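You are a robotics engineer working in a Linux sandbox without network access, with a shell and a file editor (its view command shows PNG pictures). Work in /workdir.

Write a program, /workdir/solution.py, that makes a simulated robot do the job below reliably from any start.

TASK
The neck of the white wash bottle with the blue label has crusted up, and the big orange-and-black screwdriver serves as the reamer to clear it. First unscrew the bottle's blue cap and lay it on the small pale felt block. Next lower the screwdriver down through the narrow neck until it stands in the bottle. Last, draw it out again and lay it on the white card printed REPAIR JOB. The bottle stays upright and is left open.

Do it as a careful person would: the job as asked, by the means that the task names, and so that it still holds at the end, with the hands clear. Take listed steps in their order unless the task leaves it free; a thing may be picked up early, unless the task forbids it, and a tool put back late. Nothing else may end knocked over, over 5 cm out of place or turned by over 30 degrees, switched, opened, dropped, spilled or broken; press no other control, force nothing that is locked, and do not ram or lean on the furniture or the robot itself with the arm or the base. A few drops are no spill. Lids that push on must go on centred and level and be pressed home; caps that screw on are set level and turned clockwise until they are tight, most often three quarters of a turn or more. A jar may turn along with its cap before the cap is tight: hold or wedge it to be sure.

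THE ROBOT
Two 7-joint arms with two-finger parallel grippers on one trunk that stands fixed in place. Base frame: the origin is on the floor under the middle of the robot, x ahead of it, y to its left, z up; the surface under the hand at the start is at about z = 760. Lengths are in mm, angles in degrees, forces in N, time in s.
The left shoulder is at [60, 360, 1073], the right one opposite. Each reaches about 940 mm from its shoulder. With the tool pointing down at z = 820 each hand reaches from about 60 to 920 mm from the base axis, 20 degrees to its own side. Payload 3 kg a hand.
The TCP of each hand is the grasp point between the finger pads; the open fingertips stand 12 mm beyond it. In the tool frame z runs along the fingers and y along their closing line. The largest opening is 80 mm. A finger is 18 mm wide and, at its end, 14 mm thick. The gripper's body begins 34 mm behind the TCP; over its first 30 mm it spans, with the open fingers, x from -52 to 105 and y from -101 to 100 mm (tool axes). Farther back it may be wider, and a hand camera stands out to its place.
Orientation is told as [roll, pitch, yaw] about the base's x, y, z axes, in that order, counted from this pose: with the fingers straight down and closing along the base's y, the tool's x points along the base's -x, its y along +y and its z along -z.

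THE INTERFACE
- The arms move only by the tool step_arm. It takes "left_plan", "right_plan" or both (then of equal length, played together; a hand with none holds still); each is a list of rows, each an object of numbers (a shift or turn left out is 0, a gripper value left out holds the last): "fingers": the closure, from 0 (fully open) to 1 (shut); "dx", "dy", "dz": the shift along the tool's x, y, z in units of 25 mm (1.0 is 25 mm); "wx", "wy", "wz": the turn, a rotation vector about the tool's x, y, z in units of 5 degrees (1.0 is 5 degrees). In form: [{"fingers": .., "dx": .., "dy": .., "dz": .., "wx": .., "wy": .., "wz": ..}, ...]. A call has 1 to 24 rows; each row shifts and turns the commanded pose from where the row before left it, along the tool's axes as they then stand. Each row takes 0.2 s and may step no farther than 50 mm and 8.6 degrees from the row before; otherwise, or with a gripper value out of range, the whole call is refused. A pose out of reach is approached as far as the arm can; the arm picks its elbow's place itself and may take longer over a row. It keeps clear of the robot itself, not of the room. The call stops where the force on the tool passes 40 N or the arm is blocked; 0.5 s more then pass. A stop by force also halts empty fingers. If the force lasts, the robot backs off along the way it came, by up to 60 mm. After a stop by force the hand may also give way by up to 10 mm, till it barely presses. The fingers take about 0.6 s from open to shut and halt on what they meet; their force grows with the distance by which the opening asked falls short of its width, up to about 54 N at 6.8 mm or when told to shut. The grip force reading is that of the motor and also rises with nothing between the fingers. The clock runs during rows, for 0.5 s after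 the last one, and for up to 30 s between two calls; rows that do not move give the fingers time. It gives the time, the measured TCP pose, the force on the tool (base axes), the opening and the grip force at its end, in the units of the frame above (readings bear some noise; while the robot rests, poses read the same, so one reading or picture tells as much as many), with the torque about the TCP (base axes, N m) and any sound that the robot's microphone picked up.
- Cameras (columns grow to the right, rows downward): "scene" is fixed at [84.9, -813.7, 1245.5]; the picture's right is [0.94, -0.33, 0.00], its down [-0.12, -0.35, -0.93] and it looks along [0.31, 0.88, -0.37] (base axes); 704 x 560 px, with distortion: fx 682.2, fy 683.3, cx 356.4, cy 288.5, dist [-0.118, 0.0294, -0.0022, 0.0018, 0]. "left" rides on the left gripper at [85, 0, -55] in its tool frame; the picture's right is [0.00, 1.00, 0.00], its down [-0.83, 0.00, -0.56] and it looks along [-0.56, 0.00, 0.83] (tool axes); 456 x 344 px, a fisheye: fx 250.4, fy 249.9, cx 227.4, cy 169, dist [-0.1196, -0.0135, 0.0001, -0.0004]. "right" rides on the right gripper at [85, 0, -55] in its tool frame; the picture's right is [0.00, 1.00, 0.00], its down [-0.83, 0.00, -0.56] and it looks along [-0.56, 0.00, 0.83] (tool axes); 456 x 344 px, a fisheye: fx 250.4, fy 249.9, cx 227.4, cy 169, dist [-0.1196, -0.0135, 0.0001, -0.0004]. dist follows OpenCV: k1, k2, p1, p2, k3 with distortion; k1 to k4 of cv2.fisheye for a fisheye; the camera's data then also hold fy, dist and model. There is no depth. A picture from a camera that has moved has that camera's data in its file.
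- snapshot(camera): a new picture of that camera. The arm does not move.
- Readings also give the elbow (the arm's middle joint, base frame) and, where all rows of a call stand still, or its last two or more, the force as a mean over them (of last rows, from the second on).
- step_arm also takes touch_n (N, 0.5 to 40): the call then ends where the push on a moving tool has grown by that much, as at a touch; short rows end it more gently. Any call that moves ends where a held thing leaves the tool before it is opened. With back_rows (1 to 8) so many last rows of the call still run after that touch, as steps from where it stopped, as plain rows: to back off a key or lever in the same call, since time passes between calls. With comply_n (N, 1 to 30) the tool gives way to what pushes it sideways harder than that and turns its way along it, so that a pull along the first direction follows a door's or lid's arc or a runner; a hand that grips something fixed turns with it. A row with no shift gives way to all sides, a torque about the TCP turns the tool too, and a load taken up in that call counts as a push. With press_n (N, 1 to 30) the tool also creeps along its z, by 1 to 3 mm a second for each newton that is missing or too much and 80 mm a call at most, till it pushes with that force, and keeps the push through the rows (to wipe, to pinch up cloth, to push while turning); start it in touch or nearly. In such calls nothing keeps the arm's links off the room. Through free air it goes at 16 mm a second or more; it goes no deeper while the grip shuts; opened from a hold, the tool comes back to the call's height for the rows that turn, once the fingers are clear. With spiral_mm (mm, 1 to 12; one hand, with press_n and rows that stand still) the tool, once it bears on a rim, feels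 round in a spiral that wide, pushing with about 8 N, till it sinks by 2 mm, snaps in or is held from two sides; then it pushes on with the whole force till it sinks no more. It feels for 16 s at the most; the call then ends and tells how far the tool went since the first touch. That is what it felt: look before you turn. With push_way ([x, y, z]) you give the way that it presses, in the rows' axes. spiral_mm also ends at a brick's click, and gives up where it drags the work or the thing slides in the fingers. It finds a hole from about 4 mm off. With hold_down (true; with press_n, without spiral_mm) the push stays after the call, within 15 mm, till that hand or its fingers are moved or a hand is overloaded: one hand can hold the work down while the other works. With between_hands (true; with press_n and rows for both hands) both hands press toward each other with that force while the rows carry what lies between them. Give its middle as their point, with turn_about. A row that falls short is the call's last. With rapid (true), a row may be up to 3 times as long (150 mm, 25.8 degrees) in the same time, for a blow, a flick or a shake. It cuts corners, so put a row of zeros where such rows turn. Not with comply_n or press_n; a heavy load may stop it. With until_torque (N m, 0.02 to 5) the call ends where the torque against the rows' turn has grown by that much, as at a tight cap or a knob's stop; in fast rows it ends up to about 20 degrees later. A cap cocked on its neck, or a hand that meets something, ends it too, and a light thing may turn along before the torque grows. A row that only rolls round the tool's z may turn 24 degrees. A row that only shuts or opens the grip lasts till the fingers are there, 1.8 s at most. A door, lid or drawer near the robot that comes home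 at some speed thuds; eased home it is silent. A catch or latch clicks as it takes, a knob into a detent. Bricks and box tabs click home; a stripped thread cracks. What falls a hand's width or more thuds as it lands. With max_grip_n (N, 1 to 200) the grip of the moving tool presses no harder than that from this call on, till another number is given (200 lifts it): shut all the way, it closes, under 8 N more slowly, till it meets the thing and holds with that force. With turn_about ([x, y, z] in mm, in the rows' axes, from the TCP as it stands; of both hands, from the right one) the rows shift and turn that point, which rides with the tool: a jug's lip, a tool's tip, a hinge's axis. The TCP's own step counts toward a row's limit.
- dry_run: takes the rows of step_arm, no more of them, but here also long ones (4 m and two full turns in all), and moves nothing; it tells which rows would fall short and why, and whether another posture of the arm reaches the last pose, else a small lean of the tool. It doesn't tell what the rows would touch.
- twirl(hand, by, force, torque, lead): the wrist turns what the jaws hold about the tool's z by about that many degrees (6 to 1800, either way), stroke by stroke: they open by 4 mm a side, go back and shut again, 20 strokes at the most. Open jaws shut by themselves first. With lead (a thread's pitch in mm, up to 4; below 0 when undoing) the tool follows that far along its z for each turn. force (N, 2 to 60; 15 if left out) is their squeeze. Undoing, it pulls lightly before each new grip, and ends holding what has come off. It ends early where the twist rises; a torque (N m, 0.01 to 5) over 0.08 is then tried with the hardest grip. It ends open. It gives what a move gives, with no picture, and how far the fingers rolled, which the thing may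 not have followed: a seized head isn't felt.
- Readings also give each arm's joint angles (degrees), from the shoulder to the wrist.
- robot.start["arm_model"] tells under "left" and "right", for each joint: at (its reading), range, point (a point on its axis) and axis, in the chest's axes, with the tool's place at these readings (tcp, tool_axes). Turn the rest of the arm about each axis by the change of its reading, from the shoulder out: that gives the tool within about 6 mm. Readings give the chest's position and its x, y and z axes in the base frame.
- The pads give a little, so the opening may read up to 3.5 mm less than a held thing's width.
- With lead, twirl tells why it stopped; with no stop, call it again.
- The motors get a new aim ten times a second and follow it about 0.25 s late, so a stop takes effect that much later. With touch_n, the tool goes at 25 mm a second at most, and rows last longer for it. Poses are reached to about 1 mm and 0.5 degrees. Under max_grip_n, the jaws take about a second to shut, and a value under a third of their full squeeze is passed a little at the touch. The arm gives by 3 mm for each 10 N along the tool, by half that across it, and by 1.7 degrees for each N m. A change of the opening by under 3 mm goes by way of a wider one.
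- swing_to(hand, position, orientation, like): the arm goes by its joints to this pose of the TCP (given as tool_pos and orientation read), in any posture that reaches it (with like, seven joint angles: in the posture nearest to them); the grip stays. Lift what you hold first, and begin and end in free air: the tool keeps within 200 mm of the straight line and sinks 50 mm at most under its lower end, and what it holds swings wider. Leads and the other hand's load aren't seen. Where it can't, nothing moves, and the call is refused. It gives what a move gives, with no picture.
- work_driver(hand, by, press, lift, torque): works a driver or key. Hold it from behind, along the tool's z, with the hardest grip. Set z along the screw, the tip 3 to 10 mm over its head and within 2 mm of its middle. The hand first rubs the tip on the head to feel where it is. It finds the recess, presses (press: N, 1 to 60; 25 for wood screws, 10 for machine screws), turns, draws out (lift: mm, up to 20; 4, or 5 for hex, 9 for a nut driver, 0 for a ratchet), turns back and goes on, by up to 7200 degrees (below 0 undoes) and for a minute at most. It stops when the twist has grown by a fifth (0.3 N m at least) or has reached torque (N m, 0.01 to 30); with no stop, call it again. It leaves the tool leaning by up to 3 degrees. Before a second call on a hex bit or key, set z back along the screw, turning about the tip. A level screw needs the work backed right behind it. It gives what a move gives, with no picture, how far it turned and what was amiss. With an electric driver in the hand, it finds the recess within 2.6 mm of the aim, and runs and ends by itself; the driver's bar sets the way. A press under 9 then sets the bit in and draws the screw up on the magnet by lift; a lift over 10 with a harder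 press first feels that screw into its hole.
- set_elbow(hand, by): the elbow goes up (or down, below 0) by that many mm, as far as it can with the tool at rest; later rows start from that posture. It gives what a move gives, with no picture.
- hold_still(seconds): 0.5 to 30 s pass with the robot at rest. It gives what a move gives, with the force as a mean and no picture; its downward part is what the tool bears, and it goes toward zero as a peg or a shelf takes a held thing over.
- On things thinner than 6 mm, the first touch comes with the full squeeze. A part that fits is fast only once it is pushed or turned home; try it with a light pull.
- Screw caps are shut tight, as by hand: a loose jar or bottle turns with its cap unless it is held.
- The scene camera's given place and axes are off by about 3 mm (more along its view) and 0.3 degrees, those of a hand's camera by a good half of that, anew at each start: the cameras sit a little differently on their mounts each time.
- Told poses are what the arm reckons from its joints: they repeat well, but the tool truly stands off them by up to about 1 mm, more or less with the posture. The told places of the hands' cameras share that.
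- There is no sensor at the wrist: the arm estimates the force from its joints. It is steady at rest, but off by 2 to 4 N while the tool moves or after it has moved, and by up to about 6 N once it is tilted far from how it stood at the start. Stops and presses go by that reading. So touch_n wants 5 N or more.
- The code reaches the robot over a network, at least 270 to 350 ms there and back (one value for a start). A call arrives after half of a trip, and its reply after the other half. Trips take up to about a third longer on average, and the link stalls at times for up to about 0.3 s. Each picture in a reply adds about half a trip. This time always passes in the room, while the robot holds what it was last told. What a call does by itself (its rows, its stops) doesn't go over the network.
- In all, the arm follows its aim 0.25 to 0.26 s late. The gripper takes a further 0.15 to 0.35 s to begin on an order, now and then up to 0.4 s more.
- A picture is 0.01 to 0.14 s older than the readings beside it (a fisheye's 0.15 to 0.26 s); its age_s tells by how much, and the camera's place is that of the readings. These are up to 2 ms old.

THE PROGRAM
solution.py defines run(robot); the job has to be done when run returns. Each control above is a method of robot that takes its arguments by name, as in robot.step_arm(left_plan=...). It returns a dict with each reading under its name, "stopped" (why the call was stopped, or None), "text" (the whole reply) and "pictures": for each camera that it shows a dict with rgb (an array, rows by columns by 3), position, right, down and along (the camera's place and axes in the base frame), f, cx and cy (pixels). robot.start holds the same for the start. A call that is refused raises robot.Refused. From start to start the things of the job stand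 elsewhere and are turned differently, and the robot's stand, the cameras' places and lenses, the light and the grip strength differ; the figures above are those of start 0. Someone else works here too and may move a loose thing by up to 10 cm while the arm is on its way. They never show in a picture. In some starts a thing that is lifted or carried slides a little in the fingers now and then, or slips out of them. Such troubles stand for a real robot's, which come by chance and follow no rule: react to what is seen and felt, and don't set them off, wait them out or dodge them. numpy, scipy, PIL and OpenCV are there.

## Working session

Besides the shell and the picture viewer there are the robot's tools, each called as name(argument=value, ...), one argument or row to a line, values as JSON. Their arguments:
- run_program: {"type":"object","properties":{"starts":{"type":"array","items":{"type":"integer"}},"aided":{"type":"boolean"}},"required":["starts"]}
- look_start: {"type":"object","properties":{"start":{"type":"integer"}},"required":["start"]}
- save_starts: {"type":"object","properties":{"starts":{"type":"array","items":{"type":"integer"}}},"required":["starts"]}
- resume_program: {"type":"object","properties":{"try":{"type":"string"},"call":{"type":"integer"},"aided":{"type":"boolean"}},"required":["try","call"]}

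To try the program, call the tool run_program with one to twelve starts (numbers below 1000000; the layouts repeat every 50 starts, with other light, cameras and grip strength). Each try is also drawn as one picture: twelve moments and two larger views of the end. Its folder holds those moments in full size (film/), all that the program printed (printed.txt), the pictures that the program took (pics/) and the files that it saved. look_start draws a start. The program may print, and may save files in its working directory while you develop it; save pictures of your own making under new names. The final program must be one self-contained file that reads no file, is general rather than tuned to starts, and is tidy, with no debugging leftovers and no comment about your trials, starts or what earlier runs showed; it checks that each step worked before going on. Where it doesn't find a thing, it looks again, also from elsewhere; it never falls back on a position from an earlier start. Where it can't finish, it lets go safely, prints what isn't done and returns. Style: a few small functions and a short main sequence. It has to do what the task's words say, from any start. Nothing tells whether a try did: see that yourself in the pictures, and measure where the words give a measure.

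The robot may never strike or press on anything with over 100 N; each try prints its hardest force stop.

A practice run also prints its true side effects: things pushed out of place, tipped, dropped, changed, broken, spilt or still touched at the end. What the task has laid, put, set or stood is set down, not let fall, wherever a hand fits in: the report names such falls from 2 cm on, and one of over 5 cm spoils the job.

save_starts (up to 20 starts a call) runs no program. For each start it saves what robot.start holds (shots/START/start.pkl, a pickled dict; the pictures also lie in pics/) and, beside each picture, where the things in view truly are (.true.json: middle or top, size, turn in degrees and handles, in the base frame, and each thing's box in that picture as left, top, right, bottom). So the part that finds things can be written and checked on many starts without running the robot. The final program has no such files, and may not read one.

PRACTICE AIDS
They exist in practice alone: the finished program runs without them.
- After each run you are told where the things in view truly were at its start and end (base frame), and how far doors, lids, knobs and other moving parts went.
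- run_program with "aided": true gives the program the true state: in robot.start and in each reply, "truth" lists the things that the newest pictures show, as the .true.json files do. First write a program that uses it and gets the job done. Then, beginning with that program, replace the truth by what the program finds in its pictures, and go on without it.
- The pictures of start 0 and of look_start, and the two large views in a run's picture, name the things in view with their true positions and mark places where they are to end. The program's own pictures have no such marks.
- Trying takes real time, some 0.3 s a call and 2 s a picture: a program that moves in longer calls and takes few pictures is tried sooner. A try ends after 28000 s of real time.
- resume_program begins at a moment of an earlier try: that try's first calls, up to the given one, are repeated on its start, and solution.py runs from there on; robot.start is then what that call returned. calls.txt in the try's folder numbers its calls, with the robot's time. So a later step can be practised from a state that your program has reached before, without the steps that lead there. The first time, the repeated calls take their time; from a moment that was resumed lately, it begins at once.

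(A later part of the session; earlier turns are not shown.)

run_program(
  starts=[163,171,151,169],
  aided=true,
)

```text
start 163: the program ran to its end; ended at 248 s after 119 calls; force stops 0; side effects: none; picture: runs/039_start163/film.png
truly, at the start (base frame, mm): board wash bottle middle [436.0, -87.0, 839.0], turned -104.0 degrees; felt polishing block middle [326.0, 261.0, 772.0], turned -27.0 degrees; cross screwdriver middle [357.0, 160.0, 775.0], turned -163.0 degrees; wash bottle top [436.0, -87.0, 764.0], turned -104.0 degrees; index card middle [335.0, -170.0, 761.0], turned 90.0 degrees; mics drawer middle [727.0, -493.0, 944.0], slid to 0.0 (shut 0.0, open 95.0); blue screen heater middle [580.0, -250.0, 800.0], turned 90.0 degrees; ultrasonic bath lid middle [579.0, 20.0, 883.0], turned to -0.0 degrees (shut 0.0, open 105.0); screen heater key middle [504.0, -280.0, 788.0], slid to -0.0 (shut 0.0, open 2.0); blue screen heater plug middle [823.0, -250.0, 860.0], turned -90.0 degrees; blue bottle cap middle [436.0, -87.0, 913.0], turned -104.0 degrees; cameras drawer middle [727.0, -493.0, 866.0], slid to 0.0 (shut 0.0, open 95.0); blue screen heater cord middle [749.0, -241.0, 775.0]; ports drawer middle [727.0, -576.0, 944.0], slid to 0.0 (shut 0.0, open 95.0); grey spares cabinet middle [732.0, -535.0, 880.0], turned 90.0 degrees; curing box lid middle [580.0, 290.0, 836.0], turned to -0.0 degrees (shut 0.0, open 105.0)
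truly, at the end (base frame, mm): board wash bottle middle [436.0, -87.0, 839.0], turned -104.0 degrees; felt polishing block middle [326.0, 261.0, 772.0], turned -27.0 degrees; cross screwdriver middle [331.0, -189.0, 778.0], turned -105.0 degrees; wash bottle top [436.0, -87.0, 764.0], turned -104.0 degrees; index card middle [335.0, -170.0, 761.0], turned 90.0 degrees; mics drawer middle [727.0, -493.0, 944.0], slid to 0.0 (shut 0.0, open 95.0); ports drawer middle [727.0, -576.0, 944.0], slid to 0.0 (shut 0.0, open 95.0)
truly, parts that move: mics drawer slides from 0 (shut) to 95 (open) mm: 0 at the start, 0 to 0 on the way, 0 at the end; ultrasonic bath lid turns from 0 (shut) to 105 (open) degrees: -0 at the start, -0 to -0 on the way, -0 at the end; screen heater key slides from 0 (shut) to 2 (open) mm: -0 at the start, -0 to -0 on the way, -0 at the end; cameras drawer slides from 0 (shut) to 95 (open) mm: 0 at the start, 0 to 0 on the way, 0 at the end; ports drawer slides from 0 (shut) to 95 (open) mm: 0 at the start, 0 to 0 on the way, 0 at the end; curing box lid turns from 0 (shut) to 105 (open) degrees: -0 at the start, -0 to -0 on the way, -0 at the end; curing box key slides from 0 (shut) to 2 (open) mm: -0 at the start, -0 to -0 on the way, -0 at the end; ultrasonic bath key slides from 0 (shut) to 2 (open) mm: -0 at the start, -0 to -0 on the way, -0 at the end
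Done.

start 171: the program ran to its end; ended at 230 s after 101 calls; force stops 0; side effects: none; picture: runs/039_start171/film.png
truly, at the start (base frame, mm): board wash bottle middle [421.0, -8.0, 839.0], turned 146.0 degrees; felt polishing block middle [403.0, 139.0, 772.0], turned 108.0 degrees; cross screwdriver middle [470.0, 150.0, 775.0], turned 90.0 degrees; wash bottle top [421.0, -8.0, 764.0], turned 146.0 degrees; index card middle [385.0, -120.0, 761.0], turned 90.0 degrees; blue bottle cap middle [421.0, -8.0, 913.0], turned 146.0 degrees; ultrasonic bath lid middle [629.0, 70.0, 883.0], turned to -0.0 degrees (shut 0.0, open 105.0); screen heater key middle [553.0, -230.0, 788.0], slid to -0.0 (shut 0.0, open 2.0); curing box lid middle [630.0, 340.0, 836.0], turned to -0.0 degrees (shut 0.0, open 105.0); blue screen heater middle [630.0, -200.0, 800.0], turned 90.0 degrees; mics drawer middle [777.0, -444.0, 944.0], slid to 0.0 (shut 0.0, open 95.0); steel ultrasonic bath middle [630.0, 70.0, 820.0], turned 90.0 degrees; cracked screen middle [465.0, -230.0, 768.0], turned 94.0 degrees; curing box key middle [566.0, 310.0, 785.0], slid to -0.0 (shut 0.0, open 2.0); red broken phone middle [465.0, -230.0, 763.0], turned 94.0 degrees; ultrasonic bath key middle [576.0, 40.0, 787.0], slid to -0.0 (shut 0.0, open 2.0)
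truly, at the end (base frame, mm): board wash bottle middle [421.0, -8.0, 839.0], turned 146.0 degrees; felt polishing block middle [403.0, 139.0, 772.0], turned 108.0 degrees; cross screwdriver middle [398.0, -107.0, 775.0], turned 51.0 degrees; wash bottle top [421.0, -8.0, 764.0], turned 146.0 degrees; index card middle [385.0, -120.0, 761.0], turned 90.0 degrees; mics drawer middle [777.0, -444.0, 944.0], slid to 0.0 (shut 0.0, open 95.0)
truly, parts that move: ultrasonic bath lid turns from 0 (shut) to 105 (open) degrees: -0 at the start, -0 to -0 on the way, -0 at the end; screen heater key slides from 0 (shut) to 2 (open) mm: -0 at the start, -0 to -0 on the way, -0 at the end; curing box lid turns from 0 (shut) to 105 (open) degrees: -0 at the start, -0 to -0 on the way, -0 at the end; mics drawer slides from 0 (shut) to 95 (open) mm: 0 at the start, 0 to 0 on the way, 0 at the end; curing box key slides from 0 (shut) to 2 (open) mm: -0 at the start, -0 to -0 on the way, -0 at the end; ultrasonic bath key slides from 0 (shut) to 2 (open) mm: -0 at the start, -0 to -0 on the way, -0 at the end; battery charger key slides from 0 (shut) to 2 (open) mm: -0 at the start, -0 to -0 on the way, -0 at the end; cameras drawer slides from 0 (shut) to 95 (open) mm: 0 at the start, 0 to 0 on the way, 0 at the end
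Done.

start 151: the program ran to its end; ended at 207 s after 98 calls; force stops 0; side effects: none; picture: runs/039_start151/film.png
truly, at the start (base frame, mm): board wash bottle middle [394.0, 60.0, 839.0], turned -179.0 degrees; felt polishing block middle [372.0, 166.0, 772.0], turned -103.0 degrees; cross screwdriver middle [470.0, 100.0, 775.0], turned 90.0 degrees; wash bottle top [394.0, 60.0, 764.0], turned -179.0 degrees; index card middle [438.0, -102.0, 761.0], turned -106.0 degrees; curing box lid middle [630.0, 290.0, 836.0], turned to -0.0 degrees (shut 0.0, open 105.0); ultrasonic bath lid middle [629.0, 20.0, 883.0], turned to -0.0 degrees (shut 0.0, open 105.0); blue screen heater middle [630.0, -250.0, 800.0], turned 90.0 degrees; white UV curing box middle [630.0, 290.0, 794.0], turned 90.0 degrees; curing box key middle [566.0, 260.0, 785.0], slid to -0.0 (shut 0.0, open 2.0); screen heater key middle [554.0, -280.0, 788.0], slid to -0.0 (shut 0.0, open 2.0); blue bottle cap middle [394.0, 60.0, 913.0], turned -179.0 degrees; cracked screen middle [465.0, -280.0, 768.0], turned 94.0 degrees; white UV curing box plug middle [873.0, 290.0, 860.0], turned -90.0 degrees; ultrasonic bath key middle [576.0, -10.0, 787.0], slid to -0.0 (shut 0.0, open 2.0); red broken phone middle [465.0, -280.0, 763.0], turned 94.0 degrees
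truly, at the end (base frame, mm): board wash bottle middle [397.0, 57.0, 839.0], turned 177.0 degrees; felt polishing block middle [372.0, 166.0, 772.0], turned -103.0 degrees; cross screwdriver middle [442.0, -85.0, 775.0], turned 76.0 degrees; wash bottle top [397.0, 57.0, 764.0], turned 177.0 degrees; index card middle [438.0, -102.0, 761.0], turned -106.0 degrees
truly, parts that move: curing box lid turns from 0 (shut) to 105 (open) degrees: -0 at the start, -0 to -0 on the way, -0 at the end; ultrasonic bath lid turns from 0 (shut) to 105 (open) degrees: -0 at the start, -0 to -0 on the way, -0 at the end; curing box key slides from 0 (shut) to 2 (open) mm: -0 at the start, -0 to -0 on the way, -0 at the end; screen heater key slides from 0 (shut) to 2 (open) mm: -0 at the start, -0 to -0 on the way, -0 at the end; ultrasonic bath key slides from 0 (shut) to 2 (open) mm: -0 at the start, -0 to -0 on the way, -0 at the end; battery charger key slides from 0 (shut) to 2 (open) mm: -0 at the start, -0 to -0 on the way, -0 at the end; right cupboard door turns from 0 (shut) to 100 (open) degrees: 0 at the start, 0 to 0 on the way, 0 at the end
Done.

start 169: the program ran to its end; ended at 239 s after 109 calls; force stops 0; side effects: none; picture: runs/039_start169/film.png
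truly, at the start (base frame, mm): board wash bottle middle [412.0, 22.0, 839.0], turned -22.0 degrees; felt polishing block middle [317.0, 187.0, 772.0], turned 28.0 degrees; cross screwdriver middle [369.0, 106.0, 775.0], turned 2.0 degrees; wash bottle top [412.0, 22.0, 764.0], turned -22.0 degrees; index card middle [300.0, -134.0, 761.0], turned -88.0 degrees; ultrasonic bath lid middle [579.0, 70.0, 883.0], turned to -0.0 degrees (shut 0.0, open 105.0); curing box lid middle [580.0, 340.0, 836.0], turned to -0.0 degrees (shut 0.0, open 105.0); blue screen heater middle [580.0, -200.0, 800.0], turned 90.0 degrees; blue bottle cap middle [412.0, 22.0, 913.0], turned -22.0 degrees; white UV curing box plug middle [823.0, 340.0, 860.0], turned -90.0 degrees; white UV curing box middle [580.0, 340.0, 794.0], turned 90.0 degrees; mics drawer middle [727.0, -444.0, 944.0], slid to 0.0 (shut 0.0, open 95.0); curing box key middle [516.0, 310.0, 785.0], slid to -0.0 (shut 0.0, open 2.0); steel ultrasonic bath middle [580.0, 70.0, 820.0], turned 90.0 degrees; steel ultrasonic bath plug middle [823.0, 70.0, 860.0], turned -90.0 degrees; cracked screen middle [415.0, -230.0, 768.0], turned 94.0 degrees
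truly, at the end (base frame, mm): board wash bottle middle [412.0, 23.0, 839.0], turned -20.0 degrees; felt polishing block middle [317.0, 187.0, 772.0], turned 28.0 degrees; cross screwdriver middle [294.0, -151.0, 774.0], turned -92.0 degrees; wash bottle top [412.0, 23.0, 764.0], turned -20.0 degrees; index card middle [300.0, -134.0, 761.0], turned -88.0 degrees; mics drawer middle [727.0, -444.0, 944.0], slid to 0.0 (shut 0.0, open 95.0); ports drawer middle [727.0, -527.0, 944.0], slid to 0.0 (shut 0.0, open 95.0)
truly, parts that move: ultrasonic bath lid turns from 0 (shut) to 105 (open) degrees: -0 at the start, -0 to -0 on the way, -0 at the end; curing box lid turns from 0 (shut) to 105 (open) degrees: -0 at the start, -0 to -0 on the way, -0 at the end; mics drawer slides from 0 (shut) to 95 (open) mm: 0 at the start, 0 to 0 on the way, 0 at the end; curing box key slides from 0 (shut) to 2 (open) mm: -0 at the start, -0 to -0 on the way, -0 at the end; ultrasonic bath key slides from 0 (shut) to 2 (open) mm: -0 at the start, -0 to -0 on the way, -0 at the end; ports drawer slides from 0 (shut) to 95 (open) mm: 0 at the start, 0 to 0 on the way, 0 at the end; battery charger key slides from 0 (shut) to 2 (open) mm: -0 at the start, -0 to -0 on the way, -0 at the end; screen heater key slides from 0 (shut) to 2 (open) mm: -0 at the start, -0 to -0 on the way, -0 at the end
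Done.
```

```bash
cd /workdir && ls && cat build.sh && ./build.sh final && wc -l solution.py && awk 'length>100' solution.py | wc -l && md5sum solution.py final_v2.py
```

```text
__pycache__
build.sh
dev
final_v1.py
final_v2.py
pics
runs
shots
solution.py
src
src_before_tidy
src_v1
src_v13
src_v2
start0
#!/bin/bash
cd /workdir
if [ "$1" = final ]; then cat src/[a-e]_*.py | grep -v '# DEV$' > solution.py; else cat src/[a-e]_*.py src/z_dev.py > solution.py; fi
python -m py_compile solution.py && wc -l solution.py
1321 solution.py
1321 solution.py
0
d323ebccb34ebda9cd7178211ca84fab  solution.py
e3e8f4c6e9727a1a89a6069d0b7eacb6  final_v2.py
```

```bash
cd /workdir && cat solution.py | sed -n 1,420p
```

```text
"""Unscrew the wash bottle's cap, ream the neck with the screwdriver and lay both aside.

Lengths are in mm, angles in degrees and forces in N. A pose is a 4 x 4 matrix in the base
frame; most functions also take stacks of poses. Round things have their axis along their z.

The hand cameras find each thing by fitting its outline to the picture. The ultrasonic bath is
the landmark for what is fixed on the bench. Every move is chosen from many candidates for its
clearance, and checked by a new look or by feel. The job itself is at the end of the file.
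"""
from collections import namedtuple
from itertools import islice, product

import cv2
import numpy as np
from scipy.spatial.transform import Rotation

BENCH = 760.0  # height of the bench
DEPTH = 313.0  # from its front edge to the middle of the ultrasonic bath
UP = np.array([0.0, 0.0, 1.0])
RNG = np.random.default_rng(0)


# ---------------------------------------------------------------- poses

def pose(position=(0, 0, 0), rotation=np.eye(3)):
    out = np.zeros(np.broadcast_shapes(np.shape(position)[:-1], np.shape(rotation)[:-2]) + (4, 4))
    out[..., :3, :3], out[..., :3, 3], out[..., 3, 3] = rotation, position, 1
    return out


def shift(x=0, y=0, z=0):
    return pose(np.stack(np.broadcast_arrays(x, y, z), -1))


def turn(x=0, y=0, z=0):
    vector = np.radians(np.stack(np.broadcast_arrays(x, y, z), -1))
    return pose(rotation=Rotation.from_rotvec(vector).as_matrix())


def place(poses):
    return poses[..., :3, 3]


def axis(poses):
    return poses[..., :3, 2]


def carry(poses, points):
    """Points that ride with the poses, in the base frame."""
    return points @ poses[..., :3, :3].swapaxes(-1, -2) + poses[..., None, :3, 3]


def length(vectors):
    return np.linalg.norm(vectors, axis=-1)


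def rotation_vector(poses):
    return Rotation.from_matrix(poses[..., :3, :3]).as_rotvec(degrees=True)


def combinations(*choices):
    """One array for each list of choices; together they run through all combinations."""
    return np.array(list(product(*choices)), float).T


inverse = np.linalg.inv
DOWN = turn(y=180)


# ---------------------------------------------------------------- what things look like

BLUE, BLUISH, ORANGE, DARK, EDGE, PURPLE, FELT, WARM, PAPER, PRINT = range(10)

# A mark is a pair of points, with a feature that drops from the first to the second. A look holds
# a thing's marks, its pose at rest, the yaws to try, the spread of its fit and the least score.
Look = namedtuple("Look", "marks rest yaws spread least")


def marks(feature, inner, outer):
    inner, outer = np.broadcast_arrays(np.array(inner, float), np.array(outer, float))
    return np.c_[inner, outer, np.full(len(inner), feature)]


def edge(feature, points, outward, gaps=(1.5, 4)):
    """Marks that straddle an outline."""
    steps = [gap * np.array(outward) for gap in gaps]
    return np.vstack([marks(feature, points - step, points + step) for step in steps])


def rectangle(x, y, z):
    """Points along a level rectangle, and the outward direction at each."""
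    sides = [((s * x, t * y, z), (s, 0, 0)) for s in (-1, 1) for t in np.arange(-5, 6, 2) / 7]
    sides += [((t * x, s * y, z), (0, s, 0)) for s in (-1, 1) for t in np.arange(-5, 6, 2) / 7]
    return np.array(sides).swapaxes(0, 1)


def arc(start, end, count):
    angles = np.radians(np.linspace(start, end, count))
    return np.c_[np.cos(angles), np.sin(angles), 0 * angles]


def cap_marks(top, foot):
    far, near = arc(90, 270, 11), arc(-80, 80, 9)
    return np.vstack([edge(BLUE, 16 * far + top * UP, far),
                      edge(BLUE, 16 * near + foot * UP, near)])


def neck_marks():
    near, rim = arc(-90, 90, 11), arc(-100, 100, 7)
    collar = 15 * near + 141.5 * UP
    return np.vstack([marks(BLUISH, collar, collar + 3 * near - 5 * UP),
                      marks(BLUISH, collar, collar - 4 * near + 5 * UP),
                      marks(DARK, 8 * rim + 158 * UP, 12.5 * rim + 157 * UP)])


def lid_marks():
    rim, outward = rectangle(62, 103, 81)
    return np.vstack([edge(BLUE, *rectangle(52, 88, 126), (3, 8)),
                      edge(PURPLE, rim + (-3, 270, 0), outward, (3, 8))])


def block_marks():
    rim, outward = rectangle(30, 20, 25)
    return np.vstack([edge(FELT, rim, outward, (2, 4)), marks(EDGE, rim, rim - 5 * outward),
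                      marks(WARM, rim - 8 * outward, rim + 22 * outward - 25 * UP)])


def card_marks():
    title = np.array([(x, 24, 2) for x in range(-45, 46, 6)])
    return np.vstack([edge(PAPER, *rectangle(63.5, 38, 2), (2, 5)),
                      marks(PRINT, title, title + (0, 10, 0)),
                      marks(PRINT, title, title - (0, 10, 0))])


def flanks(*stations):
    """Marks on both sides of the screwdriver, at each station of: feature, z, radius."""
    return np.vstack([edge(feature, np.array([(0, s * radius, z)]), (0, s, 0))
                      for feature, z, radius in stations for s in (-1, 1)])


ENDS = np.vstack([flanks((ORANGE, -94, 14.5), (ORANGE, -89, 15.5), (ORANGE, -20, 12.7),
                         (ORANGE, -13, 12.7), (ORANGE, -6, 12.3)),
                  edge(ORANGE, 12.7 * arc(-45, 45, 4) - 25 * UP, -UP),
                  edge(ORANGE, 16 * arc(-50, 50, 4) - 85 * UP, UP)])
GRIP = flanks((DARK, -75, 16), (DARK, -55, 16), (DARK, -35, 14.5))
SHAFT = np.vstack([marks(EDGE, [(0, 2.5 * s, z)], [(0, 7 * s, z)])
                   for z in range(10, 100, 8) for s in (-1, 1)])
# Points to mirror, round the edges of an open finger and of the screwdriver's front.
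FINGER_BAND = combinations([9], np.arange(37, 64, 0.5), range(-14, 15)).T
FRONT_BAND = np.hstack([combinations([0], np.arange(10.5, 15.5, 0.25), range(-22, -3, 3)),
                        combinations([0], np.arange(2.4, 4.2, 0.25), range(6, 80, 3))]).T
LYING, STANDING = shift(z=13) @ turn(y=93), shift(z=157) @ DOWN
SLIDES, TURNS, LEANS = (4, 4, 0, 0, 0, 0), (4, 4, 0, 0, 0, 4), (4, 4, 0, 7, 7, 0)
LOOKS = {
    "bath": {"shut": Look(lid_marks(), pose(), [0], SLIDES, 0.62)},
    "bottle": {"shut": Look(cap_marks(161, 140), pose(), [0], SLIDES, 0.68),
               "open": Look(neck_marks(), pose(), range(0, 360, 45), SLIDES, 0.68)},
    "cap": {"on bench": Look(cap_marks(16, 0), pose(), [0], SLIDES, 0.65),
            "on block": Look(cap_marks(16, 0), shift(z=25), [0], SLIDES, 0.65)},
    "block": {"lying": Look(block_marks(), pose(), range(0, 180, 10), TURNS, 0.55)},
    "card": {"lying": Look(card_marks(), pose(), range(0, 360, 5), TURNS, 0.7)},
    "driver": {"lying": Look(np.vstack([ENDS, GRIP, SHAFT]), LYING, range(0, 360, 6), TURNS, 0.66),
               "standing": Look(ENDS, STANDING, range(0, 360, 45), LEANS, 0.66)},
}


# ---------------------------------------------------------------- finding things in pictures

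class View:
    """A hand camera's picture as colour features, each measured against the bench's colour."""

    def __init__(self, picture, bath):
        self.picture, self.bath, self.eye = picture, bath, np.array(picture["position"], float)
        self.axes = np.array([picture[name] for name in ("right", "down", "along")]).T
        logs = np.log(cv2.GaussianBlur(picture["rgb"].astype(np.float32), (0, 0), 0.8) + 6)
        middle = logs[60:230, 90:370].reshape(-1, 3)
        palest = np.argsort(np.ptp(middle, axis=1) - 0.3 * middle[:, 1])[:len(middle) // 2]
        logs -= np.median(middle[palest], 0)
        red, green, blue = cv2.split(logs)
        warm, pink = red - blue, (red + blue) / 2 - green
        pale = (abs(warm) < 0.25) & (abs(pink) < 0.08) & (green > -0.9)
        beige = pale & (pink - 0.3 * warm < 0.035)
        self.features = np.vstack([
            np.clip(np.minimum(-warm / 0.6, (blue - green) / 0.35), 0, 1),
            np.clip(-warm / 0.3, -0.3, 3),
            np.clip((warm - 0.15) / 0.55, 0, 1) * np.clip((red + 1.3) / 0.7, 0, 1),
            -logs.max(2) / 0.4,
            np.minimum(np.hypot(*np.gradient(green)) / 0.08, 1.5),
            np.clip((pink - 0.05) / 0.2, 0, 1),
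            np.where(beige, (warm + 0.22 * green) / 0.045, np.nan),
            np.where(beige & (green > -0.45), warm / 0.045, np.nan),
            np.where(pale & (pink < 0.04), (pink - 0.5 * warm + 0.1 * green) / 0.04, np.nan),
            np.where(pale, -green / 0.25, np.nan)]).astype(np.float32)

    def pixels(self, points):
        """Columns and rows of points through the fisheye; off the picture if out of clear view."""
        picture = self.picture
        local = ((points - self.eye) @ self.axes).astype(np.float32)
        off_axis = np.hypot(local[..., 0], local[..., 1]) + 1e-6
        angle = np.arctan2(off_axis, local[..., 2])
        scale = angle * np.polyval([*picture["dist"][::-1], 1], angle ** 2) / off_axis
        u = local[..., 0] * scale * picture["f"] + picture["cx"] - 0.5
        v = local[..., 1] * scale * picture["fy"] + picture["cy"] - 0.5
        inside = (angle < 1.0) & (v > 0) & (v < 0.88 * len(picture["rgb"]))
        return np.where(inside, u, -9), v

    def reaches(self, points):
        """Which points are over the bench, and neither in nor behind the things fixed on it."""
        if self.bath is None:
            return np.ones(len(points), bool)
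        rays = points + np.linspace(0, 0.7, 15)[:, None, None] * (self.eye - points)
        on_bench = points[:, 0] > self.bath[0, 3] - DEPTH
        return on_bench & (distance(BOXES["bath"], self.bath, rays).min(0) > -5)

    def read(self, points, feature):
        """The features at a 2-D array of points; NaN where the picture has nothing to tell."""
        u, v = self.pixels(points)
        v = v + feature * len(self.picture["rgb"])
        return cv2.remap(self.features, np.float32(u), np.float32(v), cv2.INTER_LINEAR,
                         borderValue=np.nan)

    def mirrored_edges(self, poses, band):
        """The edges at a band of points in each pose's frame, and at its mirror image in y."""
        return [np.nan_to_num(self.read(carry(poses, band * (1, side, 1)), EDGE))
                for side in (-1, 1)]


def camera_offset(picture, tool):
    """How far to the right of their true middle a hand's camera sees its wide open fingers."""
    offsets = np.arange(-5, 5, 0.1)
    left, right = View(picture, None).mirrored_edges(tool @ shift(y=offsets), FINGER_BAND)
    return offsets[abs(left - right).mean(1).argmin()]


def facing(poses, eye):
    """Round things' poses, spun about their axes till their x points toward the eye."""
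    local = np.einsum("...ij,...i->...j", poses[..., :3, :3], eye - place(poses))
    return poses @ turn(z=np.degrees(np.arctan2(local[..., 1], local[..., 0])))


def contrast(inner, outer):
    return np.nan_to_num(np.clip(inner - outer, -0.5, 1))


def agreement(name, look, poses, views):
    """How well each pose explains the two views that show the thing best, from 0 to 1."""
    scores = []
    for view in views:
        seen = facing(poses, view.eye) if name in OUTLINES else poses
        inner, outer = carry(seen, look.marks[:, :3]), carry(seen, look.marks[:, 3:6])
        drops = contrast(view.read(inner, look.marks[:, 6]), view.read(outer, look.marks[:, 6]))
        scores.append(drops.mean(1))
    return np.sort(scores, 0)[-2:].mean(0)


def refine(name, look, guess, views, frame=None):
    """Best pose near the guess and its score; the look's shifts and turns are those of frame."""
    frame = pose(place(guess)) if frame is None else frame

    def moved(steps):
        return frame @ pose(steps[:, :3]) @ turn(*steps[:, 3:].T) @ inverse(frame) @ guess

    mean, spread = np.zeros(6), np.diag(np.square(look.spread))
    for count in (1000, 400) + (200,) * 5:
        steps = RNG.multivariate_normal(mean, spread, count)
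        best = steps[np.argsort(-agreement(name, look, moved(steps), views))[:25]]
        mean, spread = best.mean(0), 2 * np.cov(best.T)
    found = moved(mean[None])
    return found[0], agreement(name, look, found, views)[0]


def sweep(name, look, view, low, high, cell=3):
    """Likely poses of a thing at rest, from sliding its marks over top views of a region."""
    rest = shift(z=BENCH) @ look.rest
    rest = facing(rest, 1e6 * UP) if name in OUTLINES else rest
    ends = carry(rest, look.marks[:, :6].reshape(-1, 3))
    pad = int(length(ends[:, :2]).max() / cell) + 2
    xs, ys = (np.arange(low[k] - pad * cell, high[k] + pad * cell, cell) for k in (0, 1))
    layers = list(zip(4 * np.rint(ends[:, 2] / 4), np.repeat(look.marks[:, 6], 2)))
    maps = {(z, feature): view.read(np.stack(np.broadcast_arrays(xs[:, None], ys, z), -1), feature)
            for z, feature in set(layers)}
    rows, columns = len(xs) - 2 * pad, len(ys) - 2 * pad
    scores = np.zeros((len(look.yaws), rows, columns), np.float32)
    for score, yaw in zip(scores, look.yaws):
        cells = np.rint(carry(turn(z=yaw), ends)[:, :2] / cell).astype(int) + pad
        windows = [maps[layer][i:i + rows, j:j + columns] for layer, (i, j) in zip(layers, cells)]
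        score += sum(map(contrast, windows[::2], windows[1::2]))
    best = scores.max(0)
    peaks = np.argwhere(best == cv2.dilate(best, np.ones((9, 9))))
    i, j = peaks[np.argsort(-best[tuple(peaks.T)])[:30]].T
    yaws = np.array(look.yaws)[scores[:, i, j].argmax(0)]
    guesses = shift(xs[i + pad], ys[j + pad]) @ turn(z=yaws) @ rest
    return guesses[view.reaches(place(guesses) + 8 * UP)][:3]


def recognise(name, views, low, high, last):
    """The pose and state in which the views show a thing at rest in a region, or None.

    A thing is more readily believed if two views agree on it, or if it is at its last place.
    """
    fits = [(0, None, None)]
    for state, look in LOOKS[name].items():
        for guess in [g for view in views[-2:] for g in sweep(name, look, view, low, high)]:
            found, score = refine(name, look, guess, views)
            alone = max(agreement(name, look, found[None], [view])[0] for view in views)
            belief = max(alone, 1.2 * score * (len(views) > 1)) / look.least
            stayed = (last is not None and length(place(found - last)) < 10
                      and length(axis(found - last)) < 0.4)
            fits.append((belief * (1.8 if stayed else 1), found, state))
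    belief, found, state = max(fits, key=lambda fit: fit[0])
    if belief < 1:
        return None
    if name == "block" and last is not None and found[0, :2] @ last[0, :2] < 0:
        found = found @ turn(z=180)
    return found, state


# ---------------------------------------------------------------- what things are shaped like

# Rounded boxes in each thing's own frame, each as: middle x, y, z, half sizes, rounding.
BOXES = {
    "stand": [(60, 360, 900, 0, 0, 170, 80), (60, -360, 900, 0, 0, 170, 80),
              (30, 360, 760, 50, 40, 20, 50), (30, -360, 760, 50, 40, 20, 50),
              (-165, 0, 1150, 0, 0, 410, 40), (-130, 0, 1530, 30, 80, 20, 60)],
    "bath": [(0, 0, 63, 55, 89, 63, 0), (-35, 0, 134, 0, 0, 0, 10),           # the bath, and
             (0, -270, 41, 78, 116, 41, 0), (0, 270, 41, 66, 107, 41, 0),     # its neighbours
             (-45, 270, 91, 0, 0, 0, 12), (-165, -300, 0, 42, 78, 9, 0),
             (-155, 280, 0, 40, 78, 9, 0), (-20, 445, 0, 50, 45, 50, 0),
             (-140, 480, 0, 20, 85, 15, 0), (-250, 563, 0, 25, 25, 95, 0),
             (152, -555, 0, 75, 95, 245, 0), (270, 0, 0, 25, 700, 175, 0),
             (270, 640, 0, 40, 40, 1500, 0)],
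    "block": [(0, 0, 12.5, 30, 20, 12.5, 0)],
    "card": [(0, 0, 0, 64, 38, 2, 0)],
}
# Outlines of round things, each point as: z, radius.
OUTLINES = {
    "bottle": [(0, 30), (112, 30), (140, 16), (161, 16)],
    "cap": [(0, 16), (16, 16)],
    "driver": [(-102, 14), (-90, 16), (-45, 16), (-25, 13), (-2, 13), (1, 3), (102, 3)],
}
HAND = [(0, 0, -72, 14, 95, 32, 6), (-38, 0, -62, 11, 13, 15, 3), (92, 0, -65, 0, 0, 0, 22),
        (52, 0, -83, 25, 0, 8, 8), (0, 0, -190, 0, 0, 55, 50), (0, 62, -133, 0, 13, 0, 26),
        (0, -72, -122, 0, 23, 0, 12)]
# Balls round the forearm, each as: way back from the wrist, way out along its axis, radius.
FOREARM = [(300, 0, 60), (230, 0, 58), (160, 55, 42), (90, 80, 40), (0, 75, 55), (0, 0, 56)]
SIGHT = shift(85, 0, -55) @ turn(y=-28)  # the hand camera, along the middle of its free view


def fingers(opening):
    return [(0, side * (opening / 2 + out), z, 7, 5, 8, 2)
            for side in (-1, 1) for out, z in ((7, 2), (19, -24))]


def box_balls(boxes):
    """Balls (x, y, z, radius) that cover the boxes' surfaces."""
    balls = []
    for box in np.array(boxes, float):
        grid = combinations(*(np.linspace(-h, h, int(np.ceil(h / 7)) + 1) for h in box[3:6])).T
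        skin = grid[(abs(grid) >= box[3:6]).any(1)]
        balls.append(np.c_[skin + box[:3], [box[6]] * len(skin)])
    return np.vstack(balls)


def round_balls(name, at):
    """Balls along the axis of a round thing at a pose."""
    heights, radii = np.array(OUTLINES[name]).T
    along = np.linspace(heights[0] + 8, heights[-1] - 3, 2 + (heights[-1] - heights[0]) // 10)
    return np.c_[carry(at, along[:, None] * UP), np.interp(along, heights, radii)]


def distance(shape, at, points):
    """Signed distance from points to a shape (boxes or an outline) at a pose."""
    shape, local = np.array(shape, np.float32), np.float32((points - place(at)) @ at[:3, :3])
    if shape.shape[1] == 2:
        heights, radii = shape.T
        aside = np.hypot(local[..., 0], local[..., 1]) - np.interp(local[..., 2], heights, radii)
        beyond = np.maximum(heights[0] - local[..., 2], local[..., 2] - heights[-1])
        return signed([aside, beyond])
    return np.min([signed([abs(local[..., k] - box[k]) - box[k + 3] for k in range(3)]) - box[6]
                   for box in shape], 0)


def signed(excess):
    """Signed distance to a box, from how far points lie beyond each pair of its faces."""
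    return np.sqrt(sum(np.maximum(e, 0) ** 2 for e in excess)) + np.minimum(np.max(excess, 0), 0)


# ---------------------------------------------------------------- kinematics

class Chain:
    """One arm's joints. All methods take and give stacks of postures."""

    def __init__(self, model, chest):
        self.zero, self.points = np.array(model["at"]), np.array(model["point"]) + chest
        self.axes = np.array(model["axis"]) / length(model["axis"])[:, None]
        self.tool = pose(np.array(model["tcp"]) + chest, np.array(model["tool_axes"]).T)
        self.low, self.high = np.array(model["range"]).T
        self.low[3] += 30  # keep the elbow from straightening

    def forward(self, postures):
        """The tool's poses, and a point on each joint's axis with that axis."""
        frame, points, axes, changes = pose(), [], [], np.array(postures) - self.zero
        for point, direction, angles in zip(self.points, self.axes, changes.T):
            frame = frame @ pose(point) @ turn(*np.outer(direction, angles)) @ pose(-point)
            points.append(frame[:, :3, :3] @ point + place(frame))
            axes.append(frame[:, :3, :3] @ direction)
        return frame @ self.tool, np.stack(points, 1), np.stack(axes, 1)

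    def solve(self, postures, goals, rounds=6, relax=0):
        """Postures that reach the goals, and which do; relax eases them off the limits."""
        middle, half = (self.high + self.low) / 2, (self.high - self.low) / 2
        for left in range(rounds, 0, -1):
            tools, points, axes = self.forward(postures)
            error = np.c_[(place(goals) - place(tools)) / 300,
                          np.radians(rotation_vector(goals @ inverse(tools)))]
            columns = np.dstack([np.cross(axes, place(tools)[:, None] - points) / 300, axes])
            rows = columns.swapaxes(1, 2)
            wish = (-relax * (left > 4) * ((postures - middle) / half) ** 7)[..., None]
            step = wish + columns @ np.linalg.solve(rows @ columns + 1e-3 * np.eye(6),
                                                    error[..., None] - rows @ wish)
```

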